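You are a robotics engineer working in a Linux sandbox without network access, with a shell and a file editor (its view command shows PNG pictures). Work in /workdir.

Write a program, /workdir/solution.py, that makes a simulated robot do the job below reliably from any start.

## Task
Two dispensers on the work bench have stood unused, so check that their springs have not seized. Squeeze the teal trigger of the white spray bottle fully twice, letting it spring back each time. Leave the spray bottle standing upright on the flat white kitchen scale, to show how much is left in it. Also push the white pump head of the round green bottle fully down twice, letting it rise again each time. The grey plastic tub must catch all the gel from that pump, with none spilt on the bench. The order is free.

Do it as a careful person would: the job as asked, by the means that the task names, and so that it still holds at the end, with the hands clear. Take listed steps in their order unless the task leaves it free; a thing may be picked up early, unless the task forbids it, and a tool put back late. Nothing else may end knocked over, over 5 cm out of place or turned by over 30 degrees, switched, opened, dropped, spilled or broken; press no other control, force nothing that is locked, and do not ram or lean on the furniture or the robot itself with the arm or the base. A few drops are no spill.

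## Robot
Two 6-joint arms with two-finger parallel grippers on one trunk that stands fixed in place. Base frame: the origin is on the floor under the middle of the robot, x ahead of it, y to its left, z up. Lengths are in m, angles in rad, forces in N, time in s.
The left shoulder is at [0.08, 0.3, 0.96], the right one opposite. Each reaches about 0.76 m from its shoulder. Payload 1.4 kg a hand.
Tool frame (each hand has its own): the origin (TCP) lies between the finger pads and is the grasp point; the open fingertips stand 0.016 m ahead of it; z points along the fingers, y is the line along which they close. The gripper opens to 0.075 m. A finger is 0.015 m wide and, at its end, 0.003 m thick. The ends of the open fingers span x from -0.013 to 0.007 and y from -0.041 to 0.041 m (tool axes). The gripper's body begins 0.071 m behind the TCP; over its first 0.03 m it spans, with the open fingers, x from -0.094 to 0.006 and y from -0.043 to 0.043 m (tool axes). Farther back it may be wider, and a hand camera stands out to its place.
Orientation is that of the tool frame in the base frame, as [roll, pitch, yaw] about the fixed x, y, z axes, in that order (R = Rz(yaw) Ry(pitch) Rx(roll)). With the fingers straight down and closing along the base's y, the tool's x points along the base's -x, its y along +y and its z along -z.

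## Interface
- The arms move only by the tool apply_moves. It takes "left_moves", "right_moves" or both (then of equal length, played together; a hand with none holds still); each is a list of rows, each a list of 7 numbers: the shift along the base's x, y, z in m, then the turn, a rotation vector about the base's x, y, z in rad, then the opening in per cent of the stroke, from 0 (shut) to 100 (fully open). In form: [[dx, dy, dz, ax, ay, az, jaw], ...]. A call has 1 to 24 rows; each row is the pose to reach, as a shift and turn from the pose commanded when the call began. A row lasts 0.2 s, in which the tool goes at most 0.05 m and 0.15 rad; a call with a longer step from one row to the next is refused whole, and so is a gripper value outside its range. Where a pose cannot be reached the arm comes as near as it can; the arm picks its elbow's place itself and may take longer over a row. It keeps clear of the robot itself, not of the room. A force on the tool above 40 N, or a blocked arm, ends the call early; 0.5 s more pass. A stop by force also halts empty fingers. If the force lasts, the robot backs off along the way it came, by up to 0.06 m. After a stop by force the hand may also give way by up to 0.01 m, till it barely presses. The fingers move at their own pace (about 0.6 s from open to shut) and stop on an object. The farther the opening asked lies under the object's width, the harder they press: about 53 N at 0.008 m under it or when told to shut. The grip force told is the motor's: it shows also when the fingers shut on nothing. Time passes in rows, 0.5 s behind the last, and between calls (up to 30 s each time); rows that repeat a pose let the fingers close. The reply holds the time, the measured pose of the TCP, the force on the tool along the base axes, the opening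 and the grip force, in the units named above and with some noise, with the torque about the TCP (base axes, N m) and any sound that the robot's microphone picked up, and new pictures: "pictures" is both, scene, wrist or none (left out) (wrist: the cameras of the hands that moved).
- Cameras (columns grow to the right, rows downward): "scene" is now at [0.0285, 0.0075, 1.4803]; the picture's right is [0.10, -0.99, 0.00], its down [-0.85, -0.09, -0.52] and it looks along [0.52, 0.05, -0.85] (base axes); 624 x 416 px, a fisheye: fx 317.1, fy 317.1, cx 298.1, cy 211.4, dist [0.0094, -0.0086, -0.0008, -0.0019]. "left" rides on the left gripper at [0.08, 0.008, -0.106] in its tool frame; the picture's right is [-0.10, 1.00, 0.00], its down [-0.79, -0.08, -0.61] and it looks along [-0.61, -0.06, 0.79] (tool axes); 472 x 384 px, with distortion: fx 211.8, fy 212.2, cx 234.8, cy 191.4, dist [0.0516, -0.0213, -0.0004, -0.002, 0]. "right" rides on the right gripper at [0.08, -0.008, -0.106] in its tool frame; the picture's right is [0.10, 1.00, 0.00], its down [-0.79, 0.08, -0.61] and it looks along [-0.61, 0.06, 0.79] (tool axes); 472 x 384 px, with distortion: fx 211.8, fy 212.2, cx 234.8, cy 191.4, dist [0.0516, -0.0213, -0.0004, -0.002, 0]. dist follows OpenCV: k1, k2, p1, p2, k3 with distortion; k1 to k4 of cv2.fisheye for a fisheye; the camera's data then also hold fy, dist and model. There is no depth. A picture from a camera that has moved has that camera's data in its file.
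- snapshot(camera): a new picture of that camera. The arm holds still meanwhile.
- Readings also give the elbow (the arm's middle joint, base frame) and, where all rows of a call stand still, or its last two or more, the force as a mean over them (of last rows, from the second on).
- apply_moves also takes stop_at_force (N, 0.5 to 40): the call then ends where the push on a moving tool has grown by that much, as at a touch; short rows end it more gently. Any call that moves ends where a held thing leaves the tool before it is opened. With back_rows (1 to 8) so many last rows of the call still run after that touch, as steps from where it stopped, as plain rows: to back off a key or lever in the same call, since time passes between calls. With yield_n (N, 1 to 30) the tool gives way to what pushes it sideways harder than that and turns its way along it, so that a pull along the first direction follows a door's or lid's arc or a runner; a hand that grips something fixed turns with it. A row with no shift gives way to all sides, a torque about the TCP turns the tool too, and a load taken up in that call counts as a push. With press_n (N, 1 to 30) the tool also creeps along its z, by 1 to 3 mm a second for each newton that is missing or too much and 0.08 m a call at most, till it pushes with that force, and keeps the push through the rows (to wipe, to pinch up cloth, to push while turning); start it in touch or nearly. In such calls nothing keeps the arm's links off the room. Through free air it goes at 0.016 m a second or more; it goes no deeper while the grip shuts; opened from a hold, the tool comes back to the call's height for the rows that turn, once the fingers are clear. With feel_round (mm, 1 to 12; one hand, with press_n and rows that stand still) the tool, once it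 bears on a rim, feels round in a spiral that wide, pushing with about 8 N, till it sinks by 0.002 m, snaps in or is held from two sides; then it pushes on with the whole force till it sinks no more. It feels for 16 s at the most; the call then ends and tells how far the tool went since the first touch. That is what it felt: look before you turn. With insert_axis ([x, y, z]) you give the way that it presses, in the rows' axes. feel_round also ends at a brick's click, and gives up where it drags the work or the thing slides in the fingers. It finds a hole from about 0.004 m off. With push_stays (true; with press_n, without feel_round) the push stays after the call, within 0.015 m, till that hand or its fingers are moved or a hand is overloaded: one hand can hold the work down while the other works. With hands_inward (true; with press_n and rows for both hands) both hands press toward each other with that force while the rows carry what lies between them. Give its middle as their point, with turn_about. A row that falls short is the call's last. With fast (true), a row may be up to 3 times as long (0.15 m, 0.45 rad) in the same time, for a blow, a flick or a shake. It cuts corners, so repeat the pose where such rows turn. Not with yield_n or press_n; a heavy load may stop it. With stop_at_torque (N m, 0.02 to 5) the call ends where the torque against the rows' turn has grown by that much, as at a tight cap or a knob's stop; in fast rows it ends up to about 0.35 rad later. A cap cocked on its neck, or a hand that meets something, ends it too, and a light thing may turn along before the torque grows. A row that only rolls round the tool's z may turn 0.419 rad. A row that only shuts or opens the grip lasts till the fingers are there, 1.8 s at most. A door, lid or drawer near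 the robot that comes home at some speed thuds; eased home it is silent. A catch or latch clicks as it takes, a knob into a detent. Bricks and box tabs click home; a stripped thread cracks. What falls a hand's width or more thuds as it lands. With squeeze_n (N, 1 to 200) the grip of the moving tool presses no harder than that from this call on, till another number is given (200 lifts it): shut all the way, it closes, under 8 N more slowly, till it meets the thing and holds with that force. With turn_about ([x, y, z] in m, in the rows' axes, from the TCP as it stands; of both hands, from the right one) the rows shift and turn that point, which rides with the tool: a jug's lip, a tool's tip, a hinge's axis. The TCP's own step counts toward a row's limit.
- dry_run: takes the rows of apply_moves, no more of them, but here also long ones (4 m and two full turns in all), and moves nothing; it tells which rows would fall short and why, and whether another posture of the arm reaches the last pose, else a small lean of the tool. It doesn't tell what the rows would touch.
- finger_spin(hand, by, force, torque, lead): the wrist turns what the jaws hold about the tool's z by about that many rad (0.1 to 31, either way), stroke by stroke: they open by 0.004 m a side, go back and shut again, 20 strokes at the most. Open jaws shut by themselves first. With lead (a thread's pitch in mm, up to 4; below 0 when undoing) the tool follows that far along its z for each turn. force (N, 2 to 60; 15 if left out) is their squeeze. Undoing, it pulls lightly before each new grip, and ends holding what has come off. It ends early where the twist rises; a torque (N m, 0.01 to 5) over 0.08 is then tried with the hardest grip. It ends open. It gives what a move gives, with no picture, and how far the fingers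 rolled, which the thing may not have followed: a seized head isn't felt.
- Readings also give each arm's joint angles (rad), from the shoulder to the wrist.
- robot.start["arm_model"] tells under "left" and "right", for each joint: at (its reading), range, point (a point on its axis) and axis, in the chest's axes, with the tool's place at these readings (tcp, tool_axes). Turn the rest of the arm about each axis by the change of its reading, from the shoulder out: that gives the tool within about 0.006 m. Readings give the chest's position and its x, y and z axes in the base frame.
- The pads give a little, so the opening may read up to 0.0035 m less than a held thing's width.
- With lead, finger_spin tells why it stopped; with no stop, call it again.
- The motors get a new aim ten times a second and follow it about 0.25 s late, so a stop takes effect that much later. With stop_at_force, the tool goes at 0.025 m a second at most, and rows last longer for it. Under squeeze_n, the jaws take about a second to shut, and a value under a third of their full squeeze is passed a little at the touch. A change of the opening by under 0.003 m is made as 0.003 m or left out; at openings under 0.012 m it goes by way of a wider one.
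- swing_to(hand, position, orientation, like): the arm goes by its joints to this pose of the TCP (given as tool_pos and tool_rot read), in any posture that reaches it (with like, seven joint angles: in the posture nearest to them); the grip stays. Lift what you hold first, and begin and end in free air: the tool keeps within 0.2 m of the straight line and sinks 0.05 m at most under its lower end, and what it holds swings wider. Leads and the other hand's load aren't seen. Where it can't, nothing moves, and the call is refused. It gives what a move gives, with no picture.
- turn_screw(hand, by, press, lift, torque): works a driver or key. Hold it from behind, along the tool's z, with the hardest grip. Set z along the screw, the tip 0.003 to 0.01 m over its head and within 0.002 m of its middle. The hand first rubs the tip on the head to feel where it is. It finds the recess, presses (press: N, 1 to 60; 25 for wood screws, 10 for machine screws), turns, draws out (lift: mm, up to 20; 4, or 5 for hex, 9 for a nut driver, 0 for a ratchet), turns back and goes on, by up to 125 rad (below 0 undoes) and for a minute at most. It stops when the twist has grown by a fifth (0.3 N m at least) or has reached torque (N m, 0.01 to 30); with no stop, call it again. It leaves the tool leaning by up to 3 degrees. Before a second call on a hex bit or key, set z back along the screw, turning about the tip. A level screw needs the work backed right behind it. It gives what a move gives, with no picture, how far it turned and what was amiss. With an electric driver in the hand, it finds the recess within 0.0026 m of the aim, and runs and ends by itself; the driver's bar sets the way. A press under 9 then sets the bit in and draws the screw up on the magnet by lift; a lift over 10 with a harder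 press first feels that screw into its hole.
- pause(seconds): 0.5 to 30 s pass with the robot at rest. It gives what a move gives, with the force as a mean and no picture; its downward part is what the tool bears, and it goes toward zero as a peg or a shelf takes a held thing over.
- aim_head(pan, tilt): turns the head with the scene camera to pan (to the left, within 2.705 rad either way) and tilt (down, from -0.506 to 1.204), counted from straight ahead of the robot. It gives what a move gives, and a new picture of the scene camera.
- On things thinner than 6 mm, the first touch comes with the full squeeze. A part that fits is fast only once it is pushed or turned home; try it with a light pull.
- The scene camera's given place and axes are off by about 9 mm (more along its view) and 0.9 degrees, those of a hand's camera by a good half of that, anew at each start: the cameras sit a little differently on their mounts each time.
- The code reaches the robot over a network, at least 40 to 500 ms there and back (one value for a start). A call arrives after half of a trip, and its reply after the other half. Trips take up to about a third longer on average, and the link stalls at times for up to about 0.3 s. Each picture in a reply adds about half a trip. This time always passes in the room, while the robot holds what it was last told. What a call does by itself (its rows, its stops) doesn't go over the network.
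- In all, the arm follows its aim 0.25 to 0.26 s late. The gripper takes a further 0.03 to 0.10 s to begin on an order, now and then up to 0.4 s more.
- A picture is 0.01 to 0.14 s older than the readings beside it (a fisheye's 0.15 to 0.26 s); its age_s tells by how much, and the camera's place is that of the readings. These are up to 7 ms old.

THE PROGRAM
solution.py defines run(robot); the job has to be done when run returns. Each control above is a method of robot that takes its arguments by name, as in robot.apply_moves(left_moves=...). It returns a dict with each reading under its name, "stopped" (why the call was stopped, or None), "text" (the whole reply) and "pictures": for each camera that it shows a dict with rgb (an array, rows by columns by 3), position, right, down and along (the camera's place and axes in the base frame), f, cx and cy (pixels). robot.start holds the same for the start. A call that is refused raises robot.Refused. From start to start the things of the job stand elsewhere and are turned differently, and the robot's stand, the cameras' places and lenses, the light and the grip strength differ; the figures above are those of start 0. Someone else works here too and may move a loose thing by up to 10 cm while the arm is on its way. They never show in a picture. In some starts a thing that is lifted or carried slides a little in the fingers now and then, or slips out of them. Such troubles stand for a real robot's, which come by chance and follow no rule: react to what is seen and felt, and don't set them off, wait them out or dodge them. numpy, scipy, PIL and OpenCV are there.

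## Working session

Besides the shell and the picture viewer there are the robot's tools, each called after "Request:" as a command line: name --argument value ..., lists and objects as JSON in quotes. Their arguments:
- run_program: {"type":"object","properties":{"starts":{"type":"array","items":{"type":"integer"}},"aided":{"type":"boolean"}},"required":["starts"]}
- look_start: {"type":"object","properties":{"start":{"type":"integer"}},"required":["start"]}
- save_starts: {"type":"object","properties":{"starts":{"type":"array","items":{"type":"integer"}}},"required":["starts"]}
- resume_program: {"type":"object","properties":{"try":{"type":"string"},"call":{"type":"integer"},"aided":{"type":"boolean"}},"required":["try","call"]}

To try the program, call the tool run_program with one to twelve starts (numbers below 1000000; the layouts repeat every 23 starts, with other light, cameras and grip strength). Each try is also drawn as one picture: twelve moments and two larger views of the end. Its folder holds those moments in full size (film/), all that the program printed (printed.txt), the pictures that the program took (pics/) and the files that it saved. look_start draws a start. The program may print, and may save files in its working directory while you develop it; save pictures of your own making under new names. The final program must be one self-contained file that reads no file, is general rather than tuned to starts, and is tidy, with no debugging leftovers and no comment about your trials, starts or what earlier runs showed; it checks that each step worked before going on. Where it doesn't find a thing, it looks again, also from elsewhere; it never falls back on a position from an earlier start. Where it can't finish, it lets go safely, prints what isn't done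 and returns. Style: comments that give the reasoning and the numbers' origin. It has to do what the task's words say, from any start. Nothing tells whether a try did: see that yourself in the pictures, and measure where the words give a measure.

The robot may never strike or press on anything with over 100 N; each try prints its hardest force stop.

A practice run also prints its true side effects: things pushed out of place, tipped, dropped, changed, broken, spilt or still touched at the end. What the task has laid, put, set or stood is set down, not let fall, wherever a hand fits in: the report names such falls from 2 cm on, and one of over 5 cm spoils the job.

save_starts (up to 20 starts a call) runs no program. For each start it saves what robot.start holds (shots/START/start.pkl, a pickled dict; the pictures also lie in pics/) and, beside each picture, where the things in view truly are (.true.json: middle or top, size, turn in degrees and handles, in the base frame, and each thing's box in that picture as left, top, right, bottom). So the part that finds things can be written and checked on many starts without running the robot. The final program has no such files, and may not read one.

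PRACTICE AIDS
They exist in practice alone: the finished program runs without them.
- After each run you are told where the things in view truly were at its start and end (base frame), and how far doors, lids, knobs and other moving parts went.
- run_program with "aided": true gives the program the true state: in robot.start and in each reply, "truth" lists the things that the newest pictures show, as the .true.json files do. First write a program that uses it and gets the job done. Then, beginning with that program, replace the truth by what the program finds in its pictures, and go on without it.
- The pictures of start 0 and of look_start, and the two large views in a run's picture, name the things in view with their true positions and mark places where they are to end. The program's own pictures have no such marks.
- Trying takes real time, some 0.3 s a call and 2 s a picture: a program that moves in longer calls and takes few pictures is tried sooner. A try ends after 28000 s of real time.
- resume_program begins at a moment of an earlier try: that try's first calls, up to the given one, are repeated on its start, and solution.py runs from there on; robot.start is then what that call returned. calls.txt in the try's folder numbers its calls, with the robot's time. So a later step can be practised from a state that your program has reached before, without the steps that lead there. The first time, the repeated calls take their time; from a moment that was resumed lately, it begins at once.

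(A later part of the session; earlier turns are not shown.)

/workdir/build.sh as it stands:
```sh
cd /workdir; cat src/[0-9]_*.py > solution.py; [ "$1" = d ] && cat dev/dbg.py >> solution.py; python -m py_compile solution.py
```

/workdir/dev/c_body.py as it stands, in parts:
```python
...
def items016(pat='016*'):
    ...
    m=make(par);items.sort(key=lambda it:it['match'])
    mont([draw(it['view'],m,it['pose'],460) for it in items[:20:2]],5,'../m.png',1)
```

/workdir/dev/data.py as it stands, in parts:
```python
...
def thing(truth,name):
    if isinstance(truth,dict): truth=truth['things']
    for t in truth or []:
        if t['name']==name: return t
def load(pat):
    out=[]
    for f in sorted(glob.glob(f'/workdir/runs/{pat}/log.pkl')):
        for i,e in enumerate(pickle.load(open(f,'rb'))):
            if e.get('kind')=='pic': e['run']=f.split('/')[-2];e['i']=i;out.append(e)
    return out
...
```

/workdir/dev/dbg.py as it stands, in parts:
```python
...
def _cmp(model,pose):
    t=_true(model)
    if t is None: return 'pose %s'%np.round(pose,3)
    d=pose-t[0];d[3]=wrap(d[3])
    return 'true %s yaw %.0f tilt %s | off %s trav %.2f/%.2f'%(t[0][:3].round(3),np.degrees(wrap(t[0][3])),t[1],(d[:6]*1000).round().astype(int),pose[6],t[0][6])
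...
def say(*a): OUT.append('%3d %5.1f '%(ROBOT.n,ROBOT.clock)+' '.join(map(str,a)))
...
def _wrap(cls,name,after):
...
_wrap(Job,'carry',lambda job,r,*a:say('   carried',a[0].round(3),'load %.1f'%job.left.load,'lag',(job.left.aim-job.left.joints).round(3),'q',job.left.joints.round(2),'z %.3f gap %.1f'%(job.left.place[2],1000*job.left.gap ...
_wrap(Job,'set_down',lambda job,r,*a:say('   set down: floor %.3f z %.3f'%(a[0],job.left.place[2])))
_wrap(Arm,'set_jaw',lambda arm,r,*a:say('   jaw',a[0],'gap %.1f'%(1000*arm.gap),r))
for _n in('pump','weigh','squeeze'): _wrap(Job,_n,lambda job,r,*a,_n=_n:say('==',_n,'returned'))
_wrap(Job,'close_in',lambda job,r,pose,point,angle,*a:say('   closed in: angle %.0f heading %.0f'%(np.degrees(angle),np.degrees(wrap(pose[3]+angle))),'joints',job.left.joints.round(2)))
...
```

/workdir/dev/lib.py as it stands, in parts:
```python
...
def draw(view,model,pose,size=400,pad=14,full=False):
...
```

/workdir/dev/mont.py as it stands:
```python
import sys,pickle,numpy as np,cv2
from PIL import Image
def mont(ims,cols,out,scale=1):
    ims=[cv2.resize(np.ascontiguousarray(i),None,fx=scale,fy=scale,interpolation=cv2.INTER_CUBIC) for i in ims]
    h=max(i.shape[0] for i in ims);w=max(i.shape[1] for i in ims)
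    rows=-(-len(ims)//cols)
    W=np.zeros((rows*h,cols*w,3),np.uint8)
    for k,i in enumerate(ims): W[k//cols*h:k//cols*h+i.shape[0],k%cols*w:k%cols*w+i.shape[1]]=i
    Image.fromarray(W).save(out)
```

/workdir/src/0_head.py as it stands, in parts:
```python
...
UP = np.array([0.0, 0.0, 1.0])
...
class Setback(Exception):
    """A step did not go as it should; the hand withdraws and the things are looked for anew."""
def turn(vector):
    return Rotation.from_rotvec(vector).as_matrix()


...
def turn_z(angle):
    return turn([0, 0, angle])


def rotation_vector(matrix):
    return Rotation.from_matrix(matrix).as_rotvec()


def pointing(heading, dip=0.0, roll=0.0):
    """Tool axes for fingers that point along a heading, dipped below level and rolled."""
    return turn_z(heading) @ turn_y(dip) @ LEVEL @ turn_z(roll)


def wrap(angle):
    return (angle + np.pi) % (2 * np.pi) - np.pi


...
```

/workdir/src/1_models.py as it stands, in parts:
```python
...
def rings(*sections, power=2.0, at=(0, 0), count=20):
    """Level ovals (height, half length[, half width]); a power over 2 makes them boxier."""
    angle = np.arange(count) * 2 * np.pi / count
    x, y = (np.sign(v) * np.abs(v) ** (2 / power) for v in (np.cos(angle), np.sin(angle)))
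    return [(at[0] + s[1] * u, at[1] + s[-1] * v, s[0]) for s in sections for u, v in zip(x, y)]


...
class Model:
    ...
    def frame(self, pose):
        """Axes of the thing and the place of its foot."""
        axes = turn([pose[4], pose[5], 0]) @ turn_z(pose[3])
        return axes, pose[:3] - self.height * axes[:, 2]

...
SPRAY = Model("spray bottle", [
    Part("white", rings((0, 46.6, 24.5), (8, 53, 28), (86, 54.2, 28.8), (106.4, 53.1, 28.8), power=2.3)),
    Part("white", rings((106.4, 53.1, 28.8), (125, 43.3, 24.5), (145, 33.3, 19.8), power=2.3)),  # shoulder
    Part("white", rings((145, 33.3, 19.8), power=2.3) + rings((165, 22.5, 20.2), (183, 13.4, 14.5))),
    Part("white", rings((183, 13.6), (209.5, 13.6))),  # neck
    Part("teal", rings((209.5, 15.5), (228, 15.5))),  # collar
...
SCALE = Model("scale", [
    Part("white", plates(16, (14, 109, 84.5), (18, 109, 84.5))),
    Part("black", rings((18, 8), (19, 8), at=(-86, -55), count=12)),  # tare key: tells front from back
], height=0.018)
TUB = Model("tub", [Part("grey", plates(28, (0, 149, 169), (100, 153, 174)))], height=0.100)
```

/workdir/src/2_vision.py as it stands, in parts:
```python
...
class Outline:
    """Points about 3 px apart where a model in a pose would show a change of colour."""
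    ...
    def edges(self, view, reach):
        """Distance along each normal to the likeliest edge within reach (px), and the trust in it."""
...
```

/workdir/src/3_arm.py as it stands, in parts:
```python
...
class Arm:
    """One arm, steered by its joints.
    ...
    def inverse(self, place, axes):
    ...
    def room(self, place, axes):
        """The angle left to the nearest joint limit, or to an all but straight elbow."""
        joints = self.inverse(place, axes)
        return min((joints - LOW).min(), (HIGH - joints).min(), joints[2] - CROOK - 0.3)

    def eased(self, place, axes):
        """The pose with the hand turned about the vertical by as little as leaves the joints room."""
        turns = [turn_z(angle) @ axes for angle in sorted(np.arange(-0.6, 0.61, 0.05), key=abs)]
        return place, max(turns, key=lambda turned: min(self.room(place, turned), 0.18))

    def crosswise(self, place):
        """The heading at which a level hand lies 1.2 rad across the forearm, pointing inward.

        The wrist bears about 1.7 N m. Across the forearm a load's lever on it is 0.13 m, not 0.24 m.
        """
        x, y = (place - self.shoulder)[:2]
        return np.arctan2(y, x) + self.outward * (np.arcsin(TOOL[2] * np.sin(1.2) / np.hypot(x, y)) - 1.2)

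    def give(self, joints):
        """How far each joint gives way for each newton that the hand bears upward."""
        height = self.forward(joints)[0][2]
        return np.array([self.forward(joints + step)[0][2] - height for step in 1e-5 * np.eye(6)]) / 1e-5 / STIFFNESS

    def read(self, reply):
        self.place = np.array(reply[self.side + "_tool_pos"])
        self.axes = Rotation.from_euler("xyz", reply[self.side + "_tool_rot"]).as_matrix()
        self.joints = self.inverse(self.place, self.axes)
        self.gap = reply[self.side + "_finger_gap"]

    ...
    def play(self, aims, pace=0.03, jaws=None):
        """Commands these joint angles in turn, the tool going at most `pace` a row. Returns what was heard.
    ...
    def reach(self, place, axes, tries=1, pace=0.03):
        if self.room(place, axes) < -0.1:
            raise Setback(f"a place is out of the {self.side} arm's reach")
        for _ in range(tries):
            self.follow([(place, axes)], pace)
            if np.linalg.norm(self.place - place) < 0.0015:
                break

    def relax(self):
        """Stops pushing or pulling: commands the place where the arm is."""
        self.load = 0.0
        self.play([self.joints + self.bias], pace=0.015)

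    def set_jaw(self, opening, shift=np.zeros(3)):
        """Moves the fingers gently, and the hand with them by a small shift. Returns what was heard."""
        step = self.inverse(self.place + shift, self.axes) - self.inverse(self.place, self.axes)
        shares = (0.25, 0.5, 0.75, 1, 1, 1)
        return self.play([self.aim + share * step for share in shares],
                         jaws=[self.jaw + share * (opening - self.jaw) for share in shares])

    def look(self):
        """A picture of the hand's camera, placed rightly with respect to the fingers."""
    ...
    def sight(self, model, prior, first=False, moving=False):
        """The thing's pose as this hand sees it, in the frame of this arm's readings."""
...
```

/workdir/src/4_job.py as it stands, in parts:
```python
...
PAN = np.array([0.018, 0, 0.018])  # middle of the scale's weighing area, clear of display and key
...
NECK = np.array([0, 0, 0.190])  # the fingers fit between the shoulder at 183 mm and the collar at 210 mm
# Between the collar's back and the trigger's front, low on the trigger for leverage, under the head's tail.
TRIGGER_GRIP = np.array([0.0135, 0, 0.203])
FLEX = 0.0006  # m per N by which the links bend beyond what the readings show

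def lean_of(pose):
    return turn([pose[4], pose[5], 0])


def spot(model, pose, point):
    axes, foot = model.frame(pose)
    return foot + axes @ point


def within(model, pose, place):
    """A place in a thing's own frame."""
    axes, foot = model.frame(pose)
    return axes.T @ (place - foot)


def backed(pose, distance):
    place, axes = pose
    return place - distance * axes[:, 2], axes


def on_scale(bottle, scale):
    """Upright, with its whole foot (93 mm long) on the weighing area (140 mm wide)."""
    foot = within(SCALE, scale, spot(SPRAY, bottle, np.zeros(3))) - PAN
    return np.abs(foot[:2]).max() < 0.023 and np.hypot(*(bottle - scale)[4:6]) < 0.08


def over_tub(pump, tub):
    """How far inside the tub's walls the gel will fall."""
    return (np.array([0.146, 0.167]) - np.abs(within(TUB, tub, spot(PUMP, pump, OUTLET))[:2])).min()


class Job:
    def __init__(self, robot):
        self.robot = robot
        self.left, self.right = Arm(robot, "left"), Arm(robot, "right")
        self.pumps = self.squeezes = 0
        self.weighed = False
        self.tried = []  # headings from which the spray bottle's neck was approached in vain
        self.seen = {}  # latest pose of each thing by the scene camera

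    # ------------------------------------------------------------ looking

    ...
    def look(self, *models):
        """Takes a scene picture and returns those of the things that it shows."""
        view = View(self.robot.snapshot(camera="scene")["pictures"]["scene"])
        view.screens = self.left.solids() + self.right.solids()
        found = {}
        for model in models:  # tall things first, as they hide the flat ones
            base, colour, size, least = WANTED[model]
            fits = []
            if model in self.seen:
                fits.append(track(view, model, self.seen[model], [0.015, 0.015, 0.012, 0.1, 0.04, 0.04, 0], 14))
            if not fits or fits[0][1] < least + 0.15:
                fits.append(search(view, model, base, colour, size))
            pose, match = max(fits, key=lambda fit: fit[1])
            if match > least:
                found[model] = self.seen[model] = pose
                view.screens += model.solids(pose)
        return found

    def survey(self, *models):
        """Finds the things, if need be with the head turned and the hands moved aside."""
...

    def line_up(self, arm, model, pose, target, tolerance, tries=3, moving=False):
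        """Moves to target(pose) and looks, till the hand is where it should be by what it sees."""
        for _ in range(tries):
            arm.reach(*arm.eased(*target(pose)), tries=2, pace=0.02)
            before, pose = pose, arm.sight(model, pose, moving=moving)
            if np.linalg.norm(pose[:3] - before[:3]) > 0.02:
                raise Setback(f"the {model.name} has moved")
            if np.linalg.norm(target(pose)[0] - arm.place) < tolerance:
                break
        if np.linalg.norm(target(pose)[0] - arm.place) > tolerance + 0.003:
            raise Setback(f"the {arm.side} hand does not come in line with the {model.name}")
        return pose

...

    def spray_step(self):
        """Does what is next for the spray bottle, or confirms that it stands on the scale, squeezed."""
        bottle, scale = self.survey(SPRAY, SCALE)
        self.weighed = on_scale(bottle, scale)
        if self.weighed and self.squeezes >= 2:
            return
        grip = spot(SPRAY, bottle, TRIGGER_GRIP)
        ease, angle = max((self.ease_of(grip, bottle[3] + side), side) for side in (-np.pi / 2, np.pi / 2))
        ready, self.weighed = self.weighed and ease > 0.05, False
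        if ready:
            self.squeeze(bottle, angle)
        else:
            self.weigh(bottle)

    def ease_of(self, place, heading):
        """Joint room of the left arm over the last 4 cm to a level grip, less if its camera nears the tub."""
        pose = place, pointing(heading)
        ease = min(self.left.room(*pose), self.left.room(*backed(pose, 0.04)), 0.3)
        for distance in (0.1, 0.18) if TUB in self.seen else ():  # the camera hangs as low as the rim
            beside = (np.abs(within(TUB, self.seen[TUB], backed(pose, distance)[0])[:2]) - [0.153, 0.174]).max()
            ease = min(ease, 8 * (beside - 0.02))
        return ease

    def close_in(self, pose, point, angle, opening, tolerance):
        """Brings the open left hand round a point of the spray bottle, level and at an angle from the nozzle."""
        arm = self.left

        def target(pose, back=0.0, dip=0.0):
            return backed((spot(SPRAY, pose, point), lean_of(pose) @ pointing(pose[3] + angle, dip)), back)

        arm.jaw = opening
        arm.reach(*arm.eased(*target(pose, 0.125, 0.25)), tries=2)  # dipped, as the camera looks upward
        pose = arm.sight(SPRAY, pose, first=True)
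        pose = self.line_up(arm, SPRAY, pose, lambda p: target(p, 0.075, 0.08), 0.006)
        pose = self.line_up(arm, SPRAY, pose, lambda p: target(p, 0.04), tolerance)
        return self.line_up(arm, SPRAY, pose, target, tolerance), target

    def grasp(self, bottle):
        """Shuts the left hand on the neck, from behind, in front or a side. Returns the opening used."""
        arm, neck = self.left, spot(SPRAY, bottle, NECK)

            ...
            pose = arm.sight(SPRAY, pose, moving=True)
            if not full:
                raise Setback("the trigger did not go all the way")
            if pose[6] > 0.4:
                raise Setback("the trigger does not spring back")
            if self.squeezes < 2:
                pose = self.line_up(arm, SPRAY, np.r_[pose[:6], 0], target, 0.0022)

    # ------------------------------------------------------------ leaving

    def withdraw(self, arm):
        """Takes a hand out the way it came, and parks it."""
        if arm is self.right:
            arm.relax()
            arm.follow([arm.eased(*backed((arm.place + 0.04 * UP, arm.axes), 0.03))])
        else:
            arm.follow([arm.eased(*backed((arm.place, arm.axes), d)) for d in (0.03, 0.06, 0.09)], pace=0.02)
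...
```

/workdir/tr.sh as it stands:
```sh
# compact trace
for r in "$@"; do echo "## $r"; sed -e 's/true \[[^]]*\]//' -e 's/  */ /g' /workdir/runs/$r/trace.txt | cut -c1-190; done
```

```bash
cd /workdir && cp -r src tmp/src_ctx4 && python - <<'E'
s=open('src/4_job.py').read()

s=s.replace('''def over_tub(pump, tub):''','''def ground_under(bottle, scale):
    """How high above the bench the bottle would stand if let down; None over the scale's edge."""
    foot = np.array([(0, 0, 0)] + rings((0, 50, 28))) / 1000
    inside = (np.array([0.109, 0.0845]) - np.abs(within(SCALE, scale, spot(SPRAY, bottle, foot))[:, :2])).min(1)
    return SCALE.height if inside[0] > 0.025 else 0.0 if inside.max() < 0 else None


def over_tub(pump, tub):''')
s=s.replace('''    return foot + axes @ point
''','''    return foot + point @ axes.T
''')
s=s.replace('''    return axes.T @ (place - foot)
''','''    return (place - foot) @ axes
''')
s=s.replace('''# Between the collar's back and the trigger's front, low on the trigger for leverage, under the head's tail.
TRIGGER_GRIP = np.array([0.0135, 0, 0.203])
''','''# Half way between the collar's back and the trigger's front. The fingers' upper edge slants; raised by
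# 0.25 rad it passes under the head's tail and still lays the flat of the pad on the trigger's knee.
TRIGGER_GRIP, TRIGGER_DIP = np.array([0.0145, 0, 0.206]), -0.25
''')
s=s.replace('''        self.seen = {}  # latest pose of each thing by the scene camera
''','''        self.seen = {}  # latest pose of each thing by the scene camera
        self.eye = None  # where that camera was
''')
s=s.replace('''        found = {}
        for model in models:  # tall''','''        found, self.eye = {}, view.eye
        for model in models:  # tall''')
s=s.replace('''    def line_up(self''','''    def ranged(self, height):
        """The spray bottle's pose, moved along the line of sight till its foot is this high above the bench.

        A white foot on the white scale shows no edge, so the picture alone tells the distance badly.
        """
        bottle = self.seen[SPRAY]
        ray = bottle[:3] - self.eye
        rise = height - within(SCALE, self.seen[SCALE], spot(SPRAY, bottle, np.zeros(3)))[2]
        return bottle + np.r_[ray * rise / ray[2], np.zeros(4)]

    def line_up(self''')
a=s.index('    def spray_step(self):');b=s.index('    # ------------------------------------------------------------ leaving')
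s=s[:a]+'''    def spray_step(self):
        """Does what is next for the spray bottle, or confirms that it stands on the scale, squeezed."""
        bottle, scale = self.survey(SPRAY, SCALE)
        if ground_under(self.ranged(SCALE.height), scale):
            bottle = self.seen[SPRAY] = self.ranged(SCALE.height)
        self.weighed = on_scale(bottle, scale)
        if self.weighed and self.squeezes >= 2:
            return
        grip = spot(SPRAY, bottle, TRIGGER_GRIP)
        ease, angle = max((self.ease_of(grip, bottle[3] + side, TRIGGER_DIP), side) for side in (-np.pi / 2, np.pi / 2))
        ready, self.weighed = self.weighed and ease > 0.05, False
        if ready:
            self.squeeze(bottle, angle)
        else:
            self.weigh(bottle, ground_under(bottle, scale) or 0.0)

    def ease_of(self, place, heading, dip=0.0):
        """Joint room of the left arm over the last 4 cm to a grip, less if its camera nears the tub."""
        pose = place, pointing(heading, dip)
        ease = min(self.left.room(*pose), self.left.room(*backed(pose, 0.04)), 0.3)
        for distance in (0.1, 0.18) if TUB in self.seen else ():  # the camera hangs as low as the rim
            beside = (np.abs(within(TUB, self.seen[TUB], backed(pose, distance)[0])[:2]) - [0.153, 0.174]).max()
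            ease = min(ease, 8 * (beside - 0.02))
        return ease

    def close_in(self, pose, point, angle, dip, opening, tolerance):
        """Brings the open left hand round a point of the spray bottle, at an angle from the nozzle."""
        arm = self.left

        def target(pose, back=0.0, dip=dip):
            return backed((spot(SPRAY, pose, point), lean_of(pose) @ pointing(pose[3] + angle, dip)), back)

        arm.jaw = opening
        arm.reach(*arm.eased(*target(pose, 0.125, 0.25)), tries=2)  # dipped, as the camera looks upward
        pose = arm.sight(SPRAY, pose, first=True)
        pose = self.line_up(arm, SPRAY, pose, lambda p: target(p, 0.075, 0.08 + dip / 2), 0.006)
        pose = self.line_up(arm, SPRAY, pose, lambda p: target(p, 0.04), tolerance)
        return self.line_up(arm, SPRAY, pose, target, tolerance), target

    def grasp(self, bottle):
        """Shuts the left hand on the neck, from behind, in front or a side. Returns its sight and the opening."""
        arm, neck = self.left, spot(SPRAY, bottle, NECK)

        def merit(angle):
            heading, skew = bottle[3] + angle, abs(wrap(4 * angle)) / 4
            repeats = sum(abs(wrap(heading - old)) < 0.4 for old in self.tried)
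            return (self.ease_of(neck, heading) - 0.5 * skew - 0.1 * repeats
                    - 0.1 * abs(wrap(heading - arm.crosswise(neck))))

        angle = max((k * np.pi / 2 + skew for k in range(4) for skew in np.linspace(-0.3, 0.3, 9)), key=merit)
        if self.ease_of(neck, bottle[3] + angle) < -0.15:
            raise Setback("the spray bottle is out of reach")
        # From the side, one finger has to pass between neck and trigger: 50 mm leave 11 mm each way.
        opening = 66 if abs(np.sin(angle)) > 0.7 else 100
        self.tried.append(bottle[3] + angle)
        pose, _ = self.close_in(bottle, NECK, angle, 0.0, opening, 0.003)
        arm.set_jaw(0)
        if not 0.022 < arm.gap < 0.037:  # the neck is 27 mm thick, the collar 31 mm
            arm.set_jaw(opening)
            raise Setback("the fingers have not shut on the bottle's neck")
        self.tried.pop()
        return pose, opening

    def carry(self, shift, tilt=np.zeros(3)):
        """Moves the held bottle in a straight line, the hand ending crosswise. Returns the change of its pose."""
        arm = self.left
        place, axes = arm.place, arm.axes
        turned = wrap(arm.crosswise(place + shift) - np.arctan2(axes[1, 2], axes[0, 2]))
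        shares = np.linspace(0, 1, int(max(np.linalg.norm(shift) / 0.015, abs(turned) / 0.07)) + 2)[1:]
        way = [(place + share * shift, turn_z(share * turned) @ turn(share * tilt) @ axes) for share in shares]
        arm.follow(way, pace=0.02)
        if arm.load and np.linalg.norm(arm.place - way[-1][0]) > 0.003:
            arm.reach(*way[-1], tries=2, pace=0.012)
        change = np.r_[arm.place - place, turned, tilt[:2], 0]
        self.seen[SPRAY] = self.seen[SPRAY] + change
        return change

    def weigh(self, bottle, ground):
        """Takes the bottle by its neck and stands it on the scale, in short legs and low all the way."""
        arm, clearance = self.left, 0.016
        held, opening = self.grasp(bottle)
        standing = held[2] - ground  # the height that this hand would see for the bottle on the bench
        free_bias, height, weight = arm.bias.copy(), ground, 7.0  # a first guess; the arm's sag tells the rest
        try:
            held = held + self.carry(np.zeros(3))  # turned while it still stands: the straight wrist cannot lift it
            for _ in range(20):
                bottle, scale = self.ranged(height), self.seen[SCALE]
                shift = spot(SCALE, scale, PAN + NECK + clearance * UP) - spot(SPRAY, bottle, NECK)
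                tilt, way = np.r_[(scale - bottle)[4:6], 0], np.linalg.norm(shift[:2])
                if way < 0.008 and np.linalg.norm(tilt) < 0.04:
                    break
                shift[2] = SCALE.height + clearance - height
                shift[:2] *= 0 if shift[2] > 0.008 else min(0.05 / way, 1)
                arm.load = weight
                held = held + self.carry(shift, tilt)
                weight = max(arm.load, 0.9 * weight)  # the load falls off if the foot comes to rest
                self.look(SPRAY, SCALE)  # in one picture, so that the camera's own error drops out
                try:
                    held = arm.sight(SPRAY, held, first=True)
                    slid = np.linalg.norm(within(SPRAY, held, arm.place) - NECK) > 0.012
                except Setback:
                    slid = True
                height = held[2] - FLEX * arm.load - standing
                ground = ground_under(self.ranged(height), self.seen[SCALE])
                if slid and ground is not None:  # across the scale's edge it could not stand, so it goes on
                    raise Setback("the spray bottle slides in the fingers")
        finally:
            self.set_down(max(height - (ground or 0.0), 0.0), free_bias)
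            arm.set_jaw(opening)

    def set_down(self, drop, free_bias):
        """Lowers the hand and then stops bearing the weight: the soft joints do the rest."""
        arm = self.left
        if arm.gap > 0.02:
            goal = arm.inverse(arm.place - (drop + FLEX * arm.load) * UP, arm.axes)
            arm.play([goal + arm.bias + 0.7 * arm.load * arm.give(goal), goal + free_bias, goal + free_bias], pace=0.01)
            self.seen[SPRAY] = self.seen[SPRAY] - np.r_[drop * UP, np.zeros(4)]
        arm.bias = free_bias
        arm.relax()

    def squeeze(self, bottle, angle):
        """Squeezes the trigger against the collar, from the side."""
        arm = self.left
        pose, target = self.close_in(bottle, TRIGGER_GRIP, angle, TRIGGER_DIP, 100, 0.0022)
        while self.squeezes < 2:
            if np.linalg.norm(rotation_vector(target(pose)[1] @ arm.axes.T)) > 0.15:
                raise Setback("the fingers are askew to the trigger")
            # Collar and trigger span 61 mm at rest and 51 mm at the stop, so their middle moves back by 5 mm.
            # The openings are 48, 44 and 40 mm: harder only as needed, lest the trigger be spun off the pad.
            follow = -0.005 * SPRAY.frame(pose)[0][:, 0]
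            try:
                full = "click" in arm.set_jaw(64, follow) or any("click" in arm.set_jaw(jaw) for jaw in (59, 53))
                full = full or arm.gap < 0.055 and arm.sight(SPRAY, pose, moving=True)[6] > 0.85
                self.squeezes += full
            finally:
                arm.set_jaw(100, -follow)
            pose = arm.sight(SPRAY, pose, moving=True)
            if not full:
                raise Setback("the trigger did not go all the way")
            if pose[6] > 0.4:
                raise Setback("the trigger does not spring back")
            if self.squeezes < 2:
                pose = self.line_up(arm, SPRAY, np.r_[pose[:6], 0], target, 0.0022)

'''+s[b:]
open('src/4_job.py','w').write(s)
d=open('dev/dbg.py').read()
d=d.replace("say('   set down: floor %.3f z %.3f'","say('   set down: drop %.3f z %.3f'")
d=d.replace("for _n in('pump'","_wrap(Job,'ranged',lambda job,r,h:say('   ranged h %.0f'%(1000*h),_cmp(SPRAY,r),'on pan',((within(SCALE,job.seen[SCALE],spot(SPRAY,r,np.zeros(3)))-PAN)*1000).round(),ground_under(r,job.seen[SCALE])))\nfor _n in('pump'")
open('dev/dbg.py','w').write(d)
E
sh build.sh d
cat > dev/t_room.py <<'E'
from lib import *
exec(open('/workdir/src/3_arm.py').read());exec(open('/workdir/src/4_job.py').read())
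a=Arm.__new__(Arm);a.outward=1;a.shoulder=np.array([.06,.3,.96])
np.set_printoptions(precision=2)
for x,y in((.48,.21),(.48,.31),(.58,.21),(.58,.31),(.42,.25),(.64,.25),(.53,.38),(.53,.14)):
  n=np.array([x+.018,y,.878+.19]);c=a.crosswise(n)
  for h in (c,c+np.pi/2):
    p=n+.016*UP
    print(x,y,'head %4.0f'%np.degrees(h),[ '%.2f'%min(a.room(p,pointing(h,d)),a.room(*backed((p,pointing(h,d)),.04))) for d in(0,-.15,-.25,-.35)],a.inverse(p,pointing(h,-.25)))
E
cd dev; python t_room.py
```

```text
0.48 0.21 head  -60 ['0.23', '0.07', '-0.31', '-0.57'] [ 0.17  0.34  2.19 -1.6  -1.14 -0.59]
0.48 0.21 head   30 ['0.37', '0.27', '-0.09', '-0.38'] [-0.55  0.24  2.29 -1.45  1.02  0.42]
0.48 0.31 head  -47 ['0.23', '0.06', '-0.33', '-0.60'] [ 0.4   0.31  2.24 -1.61 -1.14 -0.59]
0.48 0.31 head   43 ['0.35', '0.25', '-0.13', '-0.42'] [-0.33  0.22  2.32 -1.47  1.03  0.44]
0.58 0.21 head  -62 ['0.25', '0.28', '-0.05', '-0.28'] [ 0.13  0.66  1.67 -1.39 -1.14 -0.58]
0.58 0.21 head   28 ['0.56', '0.49', '0.20', '-0.04'] [-0.42  0.48  1.9  -1.21  0.87  0.31]
0.58 0.31 head  -51 ['0.25', '0.27', '-0.07', '-0.30'] [ 0.32  0.64  1.72 -1.41 -1.14 -0.58]
0.58 0.31 head   39 ['0.55', '0.47', '0.19', '-0.06'] [-0.24  0.46  1.93 -1.23  0.88  0.31]
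0.42 0.25 head  -52 ['0.20', '-0.05', '-0.48', '-0.76'] [ 0.31  0.12  2.49 -1.68 -1.14 -0.59]
0.42 0.25 head   38 ['0.19', '-0.07', '-0.51', '-0.78'] [-0.57  0.13  2.49 -1.69  1.15  0.61]
0.64 0.25 head  -59 ['0.26', '0.29', '0.13', '-0.08'] [ 0.19  0.87  1.3  -1.23 -1.14 -0.58]
0.64 0.25 head   31 ['0.63', '0.60', '0.34', '0.12'] [-0.3   0.64  1.64 -1.07  0.81  0.27]
0.53 0.38 head  -41 ['0.24', '0.17', '-0.19', '-0.43'] [ 0.49  0.49  1.96 -1.51 -1.14 -0.58]
0.53 0.38 head   49 ['0.47', '0.39', '0.07', '-0.20'] [-0.13  0.35  2.12 -1.33  0.94  0.36]
0.53 0.14 head  -69 ['0.25', '0.21', '-0.14', '-0.38'] [ 0.    0.56  1.86 -1.47 -1.14 -0.58]
0.53 0.14 head   21 ['0.51', '0.42', '0.12', '-0.14'] [-0.59  0.4   2.04 -1.28  0.91  0.34]
```

```bash
cd /workdir && python - <<'E'
s=open('src/4_job.py').read()
s=s.replace('''# Half way between the collar's back and the trigger's front. The fingers' upper edge slants; raised by
# 0.25 rad it passes under the head's tail and still lays the flat of the pad on the trigger's knee.
TRIGGER_GRIP, TRIGGER_DIP = np.array([0.0145, 0, 0.206]), -0.25
''','''# Half way between the collar's back and the trigger's front. The fingers' upper edge slants; pointing
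# up a little, it passes under the head's tail and still lays the flat of the pad on the trigger's knee.
TRIGGER_GRIP, TRIGGER_DIP = np.array([0.0145, 0, 0.204]), -0.1
''')
open('src/4_job.py','w').write(s)
E
sh build.sh d; cd dev; sed -i 's/(0,-.15,-.25,-.35)/(0,-.08,-.1,-.12)/' t_room.py; python t_room.py | cut -c1-56
```

```text
0.48 0.21 head  -60 ['0.23', '0.23', '0.24', '0.22'] [ 0
0.48 0.21 head   30 ['0.37', '0.37', '0.38', '0.38'] [-0
0.48 0.31 head  -47 ['0.23', '0.23', '0.23', '0.21'] [ 0
0.48 0.31 head   43 ['0.35', '0.35', '0.35', '0.36'] [-0
0.58 0.21 head  -62 ['0.25', '0.26', '0.26', '0.27'] [ 0
0.58 0.21 head   28 ['0.56', '0.56', '0.56', '0.56'] [-0
0.58 0.31 head  -51 ['0.25', '0.26', '0.26', '0.27'] [ 0
0.58 0.31 head   39 ['0.55', '0.55', '0.55', '0.55'] [-0
0.42 0.25 head  -52 ['0.20', '0.20', '0.21', '0.13'] [ 0
0.42 0.25 head   38 ['0.19', '0.19', '0.20', '0.10'] [-0
0.64 0.25 head  -59 ['0.26', '0.27', '0.27', '0.28'] [ 0
0.64 0.25 head   31 ['0.63', '0.63', '0.63', '0.63'] [-0
0.53 0.38 head  -41 ['0.24', '0.25', '0.25', '0.26'] [ 0
0.53 0.38 head   49 ['0.47', '0.47', '0.47', '0.48'] [-0
0.53 0.14 head  -69 ['0.25', '0.25', '0.26', '0.26'] [ 0
0.53 0.14 head   21 ['0.51', '0.51', '0.51', '0.51'] [-0
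```

Request:
run_program --starts '[26,29]' --aided true

```text
start 26: the program ran to its end; ended at 156 s after 122 calls; force stops 0; side effects: none; picture: runs/023_start26/film.png
truly, at the start (base frame, m): spray bottle middle [0.47, 0.119, 0.995], turned 163.0 degrees; kitchen scale pan top [0.548, 0.26, 0.878], turned -90.0 degrees; stain gel pump middle [0.592, -0.15, 1.038], slid to -0.0 (shut 0.0, open 0.013); kitchen scale middle [0.53, 0.26, 0.869], turned -90.0 degrees; drip tub middle [0.57, -0.2, 0.91], turned 90.0 degrees; sponge middle [0.7, 0.32, 0.876]; stain gel pump bottle middle [0.57, -0.15, 0.934], turned 90.0 degrees; soap end middle [0.73, 0.13, 0.867], turned 60.0 degrees; face cloth middle [0.53, 0.679, 0.863], its own corners [[0.621, 0.572, 0.863], [0.638, 0.768, 0.863], [0.442, 0.783, 0.863], [0.422, 0.59, 0.864]], 100% lying open; enamel bowl middle [0.82, 0.23, 0.888], turned 90.0 degrees; docket pad middle [0.72, -0.42, 0.864], turned -90.0 degrees; soap end middle [0.76, 0.06, 0.863], turned 110.0 degrees; dosing cup middle [0.82, 0.4, 0.898], turned -90.0 degrees
truly, at the end (base frame, m): spray bottle trigger middle [0.549, 0.218, 1.103], turned to -0.0 degrees (shut 0.0, open 20.0); spray bottle middle [0.53, 0.249, 1.013], turned 121.0 degrees; stain gel pump middle [0.592, -0.15, 1.038], slid to -0.0 (shut 0.0, open 0.013); kitchen scale middle [0.53, 0.26, 0.869], turned -90.0 degrees; stain gel pump bottle middle [0.57, -0.15, 0.934], turned 90.0 degrees; drip tub middle [0.57, -0.2, 0.91], turned 90.0 degrees; sponge middle [0.7, 0.32, 0.876]
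truly, parts that move: stain gel pump slides from 0 (shut) to 13 (open) mm: -0 at the start, -0 to 13 on the way, -0 at the end; spray bottle trigger turns from 0 (shut) to 20 (open) degrees: -0 at the start, -0 to 20 on the way, -0 at the end; kitchen scale tare button slides from 0 (shut) to 2 (open) mm: -0 at the start, -0 to -0 on the way, -0 at the end; bobble remover switch turns from 0 (shut) to 50 (open) degrees: -0 at the start, -0 to -0 on the way, -0 at the end
done

start 29: the program ran to its end; ended at 267 s after 178 calls; force stops 0; side effects: none; picture: runs/023_start29/film.png
truly, at the start (base frame, m): spray bottle trigger middle [0.55, 0.01, 1.085], turned to -0.0 degrees (shut 0.0, open 20.0); spray bottle middle [0.563, 0.045, 0.995], turned 69.0 degrees; kitchen scale pan top [0.548, 0.26, 0.878], turned -90.0 degrees; stain gel pump middle [0.592, -0.15, 1.038], slid to -0.0 (shut 0.0, open 0.013); kitchen scale tare button middle [0.444, 0.205, 0.879], slid to -0.0 (shut 0.0, open 0.002); kitchen scale middle [0.53, 0.26, 0.869], turned -90.0 degrees; drip tub middle [0.57, -0.2, 0.91], turned 90.0 degrees; sponge middle [0.7, 0.32, 0.876]; stain gel pump bottle middle [0.57, -0.15, 0.934], turned 90.0 degrees; soap end middle [0.73, 0.13, 0.867], turned 60.0 degrees; face cloth middle [0.53, 0.679, 0.863], its own corners [[0.621, 0.572, 0.863], [0.638, 0.768, 0.863], [0.442, 0.783, 0.863], [0.422, 0.59, 0.864]], 100% lying open; enamel bowl middle [0.82, 0.23, 0.888], turned 90.0 degrees; docket pad middle [0.72, -0.42, 0.864], turned -90.0 degrees; dosing cup middle [0.82, 0.4, 0.898], turned -90.0 degrees
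truly, at the end (base frame, m): spray bottle trigger middle [0.518, 0.25, 1.103], turned to -0.0 degrees (shut 0.0, open 20.0); spray bottle middle [0.551, 0.265, 1.013], turned 25.0 degrees; stain gel pump middle [0.592, -0.15, 1.038], slid to -0.0 (shut 0.0, open 0.013); kitchen scale middle [0.53, 0.26, 0.869], turned -90.0 degrees; stain gel pump bottle middle [0.57, -0.15, 0.934], turned 90.0 degrees; drip tub middle [0.57, -0.2, 0.91], turned 90.0 degrees; sponge middle [0.7, 0.32, 0.876]
truly, parts that move: spray bottle trigger turns from 0 (shut) to 20 (open) degrees: -0 at the start, -0 to 20 on the way, -0 at the end; stain gel pump slides from 0 (shut) to 13 (open) mm: -0 at the start, -0 to 13 on the way, -0 at the end; kitchen scale tare button slides from 0 (shut) to 2 (open) mm: -0 at the start, -0 to -0 on the way, -0 at the end; bobble remover switch turns from 0 (shut) to 50 (open) degrees: -0 at the start, -0 to -0 on the way, -0 at the end
done
```

```bash
cd /workdir && cat > tr2.sh <<'E'
# the spray bottle's part of a trace, from the first grip on
for r in "$@"; do sh /workdir/tr.sh $r | sed -n '/closed in/,$p' | grep -v -e '^ scale' -e '^ spray' -e 'foot on pan' | sed -e 's/trav 0.00\/-0.00 //' -e 's/ q \[[^]]*\]//' -e 's/ lag \[[^]]*\]//'| uniq -f2 ; done
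E
sh tr2.sh 023_start26 | cut -c1-150
```

```text
 62 77.2 closed in: angle 0 heading -16 joints [-0.47 -0.1 2.45 -0.75 0.16 -0. ]
 63 80.0 jaw 0 gap 31.5 
 64 85.0 carried [0. 0. 0.] load 0.0 z 1.046 gap 31.2
 64 85.0 ranged h 0 yaw -17 tilt 0 | off [ 5 -3 5 -939 -10 -6] on pan [ -83. -144. -18.] 0.0
 67 88.6 carried [0. 0. 0.034] load 8.2 z 1.079 gap 31.2
 68 88.6 scene [0.93 0.94] 
 69 88.6 sight spray [0.41 0.39] yaw -71 tilt 0 | off [ 1 11 -8 -32 8 15] tcp [ 3.2 -0.3 197.6] gap 31.2 load 8.2 
 69 88.6 ranged h 26 yaw -71 tilt 0 | off [ 12 3 -1 6 -5 -14] on pan [ -76. -146. 8.] 0.0
 71 91.6 carried [0. 0. 0.008] load 8.8 z 1.088 gap 31.2
 72 91.6 scene [0.96 0.94] 
 73 91.6 sight spray [0.38 0.37] yaw -71 tilt 1 | off [ 2 10 -8 -42 16 24] tcp [ 3.1 -0.3 197.7] gap 31.2 load 8.8 
 73 91.6 ranged h 34 yaw -71 tilt 1 | off [13 2 -2 9 0 -9] on pan [ -77. -144. 16.] 0.0
 76 96.1 carried [ 0.023 0.044 -0. ] load 7.9 z 1.090 gap 31.2
 77 96.1 scene [0.94 0.91] 
 78 96.1 sight spray [0.42 0.43] yaw -65 tilt 0 | off [ 1 9 -9 -82 19 34] tcp [ 2.5 -0.5 197.6] gap 31.2 load 7.9 
 78 96.1 ranged h 37 yaw -65 tilt 0 | off [ 12 3 -2 10 -4 -17] on pan [ -51. -100. 19.] None
 79 98.7 carried [ 0.023 0.044 -0.003] load 8.1 z 1.088 gap 31.2
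 80 98.7 scene [0.91 0.98] 
 81 98.7 sight spray [0.41 0.41] yaw -60 tilt 1 | off [ 1 8 -8 -78 31 42] tcp [ 1.9 -0.4 196.9] gap 31.2 load 8.1 
 81 98.7 ranged h 35 yaw -60 tilt 1 | off [ 12 3 -1 22 4 -12] on pan [-31. -53. 17.] 0.018
 82 101.3 carried [ 0.025 0.043 -0.001] load 8.2 z 1.087 gap 31.2
 83 101.3 scene [0.91 0.97] 
 84 101.3 sight spray [0.45 0.46] yaw -55 tilt 1 | off [ -1 9 -9 -39 23 28] tcp [ 3.7 -0.1 198.2] gap 31.2 load 8.2 
 84 101.3 ranged h 34 yaw -55 tilt 1 | off [ 13 5 -1 26 20 -15] on pan [-4. -5. 15.] 0.018
 87 105.1 carried [0.003 0.008 0. ] load 7.3 z 1.090 gap 31.2
 88 105.1 scene [0.88 0.97] 
 89 105.1 sight spray [0.44 0.45] yaw -54 tilt 0 | off [-2 11 -9 -5 -5 13] tcp [ 4. -0.1 197.9] gap 31.2 load 7.3 
 89 105.1 ranged h 37 yaw -54 tilt 0 | off [ 13 6 -1 34 7 -26] on pan [-0. -0. 19.] 0.018
 91 109.4 set down: drop 0.019 z 1.064
 92 112.4 jaw 100 gap 75.0 
 92 112.4 == weigh returned
 96 118.6 scene [0.89 0.97] 
 96 118.6 ranged h 18 yaw -56 tilt 0 | off [ 3 2 5 44 7 -35] on pan [-14. -5. 0.] 0.018
 99 123.8 sight spray [0.78 0.81] yaw -56 tilt 0 | off [-1 2 -7 47 12 17] tcp [ 13.6 -120.1 242.7] gap 75.0 
101 127.6 sight spray [0.75 0.76] yaw -56 tilt 0 | off [ 5 2 -7 1 12 23] tcp [ 14.7 -78. 206.7] gap 75.0 
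104 131.1 sight spray [0.75 0.75] yaw -56 tilt 0 | off [ 5 2 -7 -21 11 27] tcp [ 14.2 -39.6 200.3] gap 75.0 
107 133.9 sight spray [0.66 0.67] yaw -56 tilt 0 | off [ 5 2 -7 -31 16 26] tcp [ 14.4 0.2 207.3] gap 75.0 
110 136.3 sight spray [0.65 0.64] yaw -56 tilt 0 | off [ 5 2 -7 -26 16 24] tcp [ 13.3 -0.3 202.2] gap 75.0 
110 136.3 closed in: angle 90 heading 37 joints [-0.41 0.23 2.1 -0.9 0.97 0.15]
111 138.9 jaw 64 gap 51.6 click
112 140.8 jaw 100 gap 75.0 
113 140.8 sight spray [0.67 0.67] yaw -58 tilt 0 | off [ 4 1 -8 -25 17 28] trav 0.07/-0.00 tcp [ 11.5 1. 206.2] gap 75.0 
115 142.7 sight spray [0.68 0.68] yaw -58 tilt 0 | off [ 5 2 -7 -25 17 27] tcp [ 15.6 -0.9 203.8] gap 75.0 
116 145.3 jaw 64 gap 52.2 click
117 147.2 jaw 100 gap 74.4 
118 147.2 sight spray [0.66 0.66] yaw -59 tilt 0 | off [ 5 1 -8 -42 16 30] trav 0.05/-0.00 tcp [ 12.1 0.2 204.7] gap 74.4 
118 147.2 == squeeze returned
122 155.7 scene [0.87 0.97] 
122 155.7 ranged h 18 yaw -59 tilt 0 | off [ 4 2 5 42 8 -37] on pan [-16. -6. -0.] 0.018
```

```bash
cd /workdir && sh tr2.sh 023_start29 | cut -c1-150 | grep -v "scene \[" | head -90
```

```text
 70 102.3 closed in: angle 90 heading -21 joints [-0.53 0.27 2.02 -0.75 0.17 -0.05]
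 71 105.9 jaw 0 gap 31.0 
 72 109.8 carried [0. 0. 0.] load 0.0 z 1.057 gap 31.0
 72 109.8 ranged h 0 yaw -111 tilt 0 | off [ 4 16 0 -1041 3 -1] on pan [ 14. -209. -18.] 0.0
 75 114.1 carried [-0. 0. 0.034] load 9.0 z 1.090 gap 30.8
 77 114.1 sight spray [0.61 0.6 ] yaw -169 tilt 2 | off [-2 -4 8 4 10 34] tcp [ 0.5 1.4 194.7] gap 30.8 load 9.0 
 77 114.1 ranged h 22 yaw -169 tilt 2 | off [ 19 9 -8 -25 25 28] on pan [ 18. -202. 4.] 0.0
 78 117.0 carried [-0. 0. 0.012] load 8.9 z 1.105 gap 30.8
 80 117.0 sight spray [0.61 0.6 ] yaw -170 tilt 0 | off [ -5 -3 8 24 -13 8] tcp [ 0.5 1.6 194.8] gap 30.8 load 8.9 
 80 117.0 ranged h 37 yaw -170 tilt 0 | off [17 11 -8 -7 7 3] on pan [ 21. -206. 18.] 0.0
 81 120.6 carried [-0.005 0.05 -0.003] load 8.7 z 1.106 gap 30.8
 83 120.6 sight spray [0.61 0.61] yaw -165 tilt 1 | off [ -4 1 8 25 -25 0] tcp [ 0.6 1.6 195. ] gap 30.8 load 8.7 
 83 120.6 ranged h 38 yaw -165 tilt 1 | off [17 13 -8 -1 -7 -4] on pan [ 15. -162. 20.] 0.0
 84 124.1 carried [-0.005 0.05 -0.004] load 8.5 z 1.106 gap 30.8
 86 124.1 sight spray [0.61 0.61] yaw -159 tilt 1 | off [ -5 0 7 19 -15 -10] tcp [ 0.6 1.6 195. ] gap 30.8 load 8.5 
 86 124.1 ranged h 38 yaw -159 tilt 1 | off [ 17 13 -9 -12 -3 -12] on pan [ 10. -112. 20.] None
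 87 127.6 carried [-0.004 0.05 -0.004] load 8.2 z 1.107 gap 29.6
 89 127.6 sight spray [0.65 0.64] yaw -152 tilt 3 | off [-1 -3 6 32 44 33] tcp [ 0.2 -0.8 195.4] gap 29.6 load 8.2 
 89 127.6 ranged h 38 yaw -152 tilt 3 | off [ 22 11 -11 13 49 23] on pan [ -0. -52. 20.] 0.018
 90 131.0 carried [-0.004 0.05 -0.004] load 8.5 z 1.102 gap 29.6
 92 131.0 sight spray [0.6 0.59] yaw -145 tilt 1 | off [-4 1 7 27 -5 14] tcp [ 0. -1.1 195. ] gap 29.6 load 8.5 
 92 131.0 ranged h 34 yaw -145 tilt 1 | off [18 16 -9 -2 15 0] on pan [-3. -9. 16.] 0.018
 93 133.9 carried [0.001 0.011 0. ] load 8.6 z 1.104 gap 29.6
 95 133.9 sight spray [0.47 0.49] yaw -144 tilt 1 | off [ -4 1 8 25 -17 10] tcp [ 0.1 -1. 195.3] gap 29.6 load 8.6 
 95 133.9 ranged h 35 yaw -144 tilt 1 | off [19 16 -9 4 0 -3] on pan [-3. -2. 17.] 0.018
 97 139.3 set down: drop 0.017 z 1.076
 98 142.4 jaw 66 gap 49.6 
 98 142.4 == weigh returned
102 150.8 ranged h 18 yaw -145 tilt 0 | off [ 8 11 -2 -8 6 0] on pan [-26. -10. -0.] 0.018
105 156.4 sight spray [0.85 0.83] yaw -145 tilt 0 | off [ -2 1 -7 -67 38 16] tcp [ 2.1 -123.6 223.5] gap 49.6 
108 161.3 sight spray [0.7 0.74] yaw -145 tilt 0 | off [ -1 2 -1 -118 37 14] tcp [ 11.5 -73.4 191.8] gap 49.6 
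111 164.5 sight spray [0.71 0.75] yaw -145 tilt 0 | off [ -1 2 -1 -112 38 15] tcp [ 8.1 -74.6 197.1] gap 49.6 
114 168.6 sight spray [0.7 0.71] yaw -145 tilt 0 | off [ -3 2 0 -104 29 11] tcp [ 1.5 -40.6 193.3] gap 49.6 
117 172.0 sight spray [0.69 0.69] yaw -145 tilt 0 | off [ -4 3 -1 -132 31 9] tcp [ 5.3 -38.8 191.9] gap 49.6 
119 174.1 sight spray [0.67 0.69] yaw -145 tilt 0 | off [ -2 3 1 -141 30 8] tcp [ 4.6 -40.7 190.8] gap 49.6 
122 177.8 sight spray [0.55 0.55] yaw -145 tilt 0 | off [ -4 4 -1 -104 22 -1] tcp [ 1.3 1.1 195.1] gap 49.6 
125 180.9 sight spray [0.55 0.59] yaw -145 tilt 0 | off [ -5 4 -1 -96 20 -1] tcp [ 0.8 0.4 191.3] gap 49.6 
125 180.9 closed in: angle 94 heading -51 joints [ 0.24 0.2 2.03 -0.6 -1.23 0.07]
126 184.2 jaw 0 gap 31.2 
127 185.3 carried [0. 0. 0.] load 0.0 z 1.067 gap 31.2
127 185.3 ranged h 18 yaw -145 tilt 0 | off [ 9 11 -2 20 6 0] on pan [-26. -10. -0.] 0.018
130 189.3 carried [0. 0. 0.016] load 8.9 z 1.083 gap 30.8
132 189.3 sight spray [0.62 0.62] yaw -143 tilt 1 | off [ -4 -1 7 -6 15 -11] tcp [ -0.3 -3.9 187.4] gap 30.8 load 8.9 
132 189.3 ranged h 34 yaw -143 tilt 1 | off [ 4 8 1 -13 16 -16] on pan [-26. -9. 16.] 0.018
135 196.2 carried [0.026 0.011 0. ] load 7.5 z 1.087 gap 30.4
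137 196.2 sight spray [0.63 0.63] yaw -143 tilt 0 | off [-4 1 6 14 5 -4] tcp [ -0.4 -3.8 187.4] gap 30.4 load 7.5 
137 196.2 ranged h 38 yaw -143 tilt 0 | off [ 4 10 1 5 7 -10] on pan [-1. -1. 20.] 0.018
139 201.8 set down: drop 0.020 z 1.067
140 204.5 jaw 66 gap 49.4 
140 204.5 == weigh returned
144 212.0 ranged h 18 yaw -142 tilt 0 | off [ 7 11 -1 -3 6 -8] on pan [-0. 1. -0.] 0.018
147 217.5 sight spray [0.89 0.88] yaw -142 tilt 0 | off [ -3 2 -6 -47 40 17] tcp [ 8.1 -122.4 238.2] gap 75.0 
150 222.9 sight spray [0.77 0.78] yaw -142 tilt 0 | off [ -3 2 1 -28 36 24] tcp [ 13. -76.1 200.8] gap 75.0 
153 227.5 sight spray [0.67 0.71] yaw -142 tilt 0 | off [ -4 0 4 -41 20 17] tcp [ 15.1 -41.1 200.7] gap 75.0 
156 231.0 sight spray [0.47 0.47] yaw -143 tilt 0 | off [-5 -1 5 -7 5 4] tcp [ 14.8 -1.9 205.5] gap 75.0 
158 233.1 sight spray [0.47 0.47] yaw -143 tilt 0 | off [-5 -2 6 -5 2 1] tcp [ 14.9 -1.8 205.6] gap 75.0 
160 235.3 sight spray [0.45 0.46] yaw -143 tilt 0 | off [-5 -2 6 2 -3 -2] tcp [ 15.8 -0.6 205. ] gap 75.0 
160 235.3 closed in: angle 90 heading -52 joints [ 0.23 0.24 2.06 -0.97 -1.14 -0.22]
161 239.0 jaw 64 gap 52.8 click
162 241.2 jaw 100 gap 74.8 
163 241.2 sight spray [0.47 0.46] yaw -144 tilt 0 | off [ -4 -3 8 -20 1 -6] trav -0.05/-0.00 tcp [ 16. 0.3 201.7] gap 74.8 
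166 244.8 sight spray [0.5 0.49] yaw -146 tilt 0 | off [ -4 0 7 -10 2 -6] tcp [ 19.6 2.4 204. ] gap 74.8 
169 248.0 sight spray [0.43 0.44] yaw -148 tilt 0 | off [ -4 0 6 -11 0 -2] tcp [ 17.7 1.6 206.3] gap 74.6 
171 250.0 sight spray [0.46 0.46] yaw -150 tilt 0 | off [-4 0 5 -1 -4 -1] tcp [ 16.7 1. 207. ] gap 74.6 
172 253.6 jaw 64 gap 52.6 click
173 255.7 jaw 100 gap 75.0 
174 255.7 sight spray [0.52 0.48] yaw -155 tilt 0 | off [-4 0 6 18 -6 -3] trav -0.01/-0.00 tcp [ 16.2 2.8 206.4] gap 75.0 
174 255.7 == squeeze returned
178 265.6 ranged h 18 yaw -155 tilt 0 | off [ 8 11 -1 15 1 -1] on pan [ 4. 5. -0.] 0.018
```

```bash
cd /workdir/dev && cat > t_lift.py <<'E'
from lib import *
import pickle,glob,sys
for f in sorted(sum((glob.glob(f'../runs/{p}*/log.pkl') for p in sys.argv[1:]),[])):
    L=pickle.load(open(f,'rb'));z0=None;out=[];tz=None;gap=1
    for e in L:
        if e['kind']=='move' and 'left_tool_pos' in e['res']:
            r=e['res'];z=r['left_tool_pos'][2];g=r['left_finger_gap']
            if .02<g<.037 and r['left_grasp_force']>20:
                if z0 is None: z0=z;t0=tz;k=0;out.append('\n   ')
                k+=1
                if k==2: z1=z;out.append('turn %+.0f:'%(1000*(z1-z0)))
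            else: z0=None
        if e['kind']=='pic':
            t=thing(e['truth'],'spray bottle')
            if t: tz=t['centre'][2]
            if z0 and t and e['cam']=='scene':
                F=[x for x in e['fits'] if x[0]=='spray bottle'];S=[x for x in e['fits'] if x[0]=='scale']
                b=max(F,key=lambda x:x[2])[1];s=max(S,key=lambda x:x[2])[1]
                h=(SCALE.frame(s)[0].T@(SPRAY.frame(b)[1]-SCALE.frame(s)[1]))[2]
                out.append('hand%+.0f scene%+.0f |'%(1000*(z-z1-(tz-t0)),1000*(h-(tz-.995))))
    print(f.split('/')[-2],' '.join(out))
E
python t_lift.py 021 022 023
```

```text
021_start1 
    turn -3: hand+3 scene+1 | hand+1 scene-3 |
021_start23 
    turn +1: hand+3 scene+1 | hand+2 scene+1 |
022_start24 
    turn -3: hand+3 scene-1 | hand+1 scene-2 |
022_start25 
    turn -2: hand+4 scene+7 | hand+2 scene+3 | hand+2 scene+2 |
022_start26 
    turn +2: hand+2 scene+1 | hand+37 scene+8 | hand+39 scene+5 |
022_start27 
    turn -3: hand+3 scene+2 | hand+2 scene-1 |
022_start28 
    turn -0: hand+4 scene+0 | hand+4 scene+1 | hand+3 scene+0 |
022_start29 
    turn -4: hand+2 scene+4 | hand+2 scene+2 | 
    turn -5: hand+2 scene-9 | hand+3 scene-9 | 
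    turn +0: hand+3 scene+3 | hand+2 scene+3 |
023_start26 
    turn +2: hand+2 scene+1 | hand+3 scene+1 | hand+1 scene+1 | hand+2 scene-0 | hand+2 scene-1 | hand+2 scene-1 |
023_start29 
    turn -4: hand+3 scene+3 | hand+4 scene+3 | hand+4 scene+4 | hand+3 scene+4 | hand+3 scene+4 | hand+3 scene+4 | hand+4 scene+4 | 
    turn +0: hand+3 scene+2 | hand+2 scene+1 |
```

```bash
cd /workdir/dev && cat > t_low.py <<'E'
from c_body import *
items=[it for p in sys.argv[1:] for it in items016(p) if it['e'].get('pose') is not None and it['e']['gap']>.04]
for it in items: it['m']=max(f[2] for f in it['e']['fits'])
items.sort(key=lambda it:it['m']);ims=[];seen={}
for it in items:
    e=it['e']
    if seen.get(e['run'],0)>=1: continue
    seen[e['run']]=seen.get(e['run'],0)+1
    v=it['view'];l=Outline(v,SPRAY,e['pose']);off,tr=l.edges(v,2);ok=np.minimum(2*tr,1)*(abs(off)<1)
    print(e['run'],e['n'],'%.2f'%it['m'],'teal %d %.2f'%((l.colour=='teal').sum(),ok[l.colour=='teal'].mean()),'white %d %.2f'%((l.colour=='white').sum(),ok[l.colour=='white'].mean()))
    ims.append(draw(v,SPRAY,e['pose'],520))
    if len(ims)==6: break
mont(ims,3,'../m.png')
E
python t_low.py '022*' '023*'
```

```text
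022_start24 67 0.42 teal 38 0.14 white 154 0.64
022_start27 59 0.43 teal 36 0.21 white 145 0.60
023_start29 169 0.44 teal 96 0.36 white 172 0.51
022_start26 54 0.45 teal 39 0.15 white 148 0.68
023_start26 62 0.45 teal 40 0.10 white 149 0.69
022_start25 48 0.50 teal 38 0.23 white 153 0.67
```

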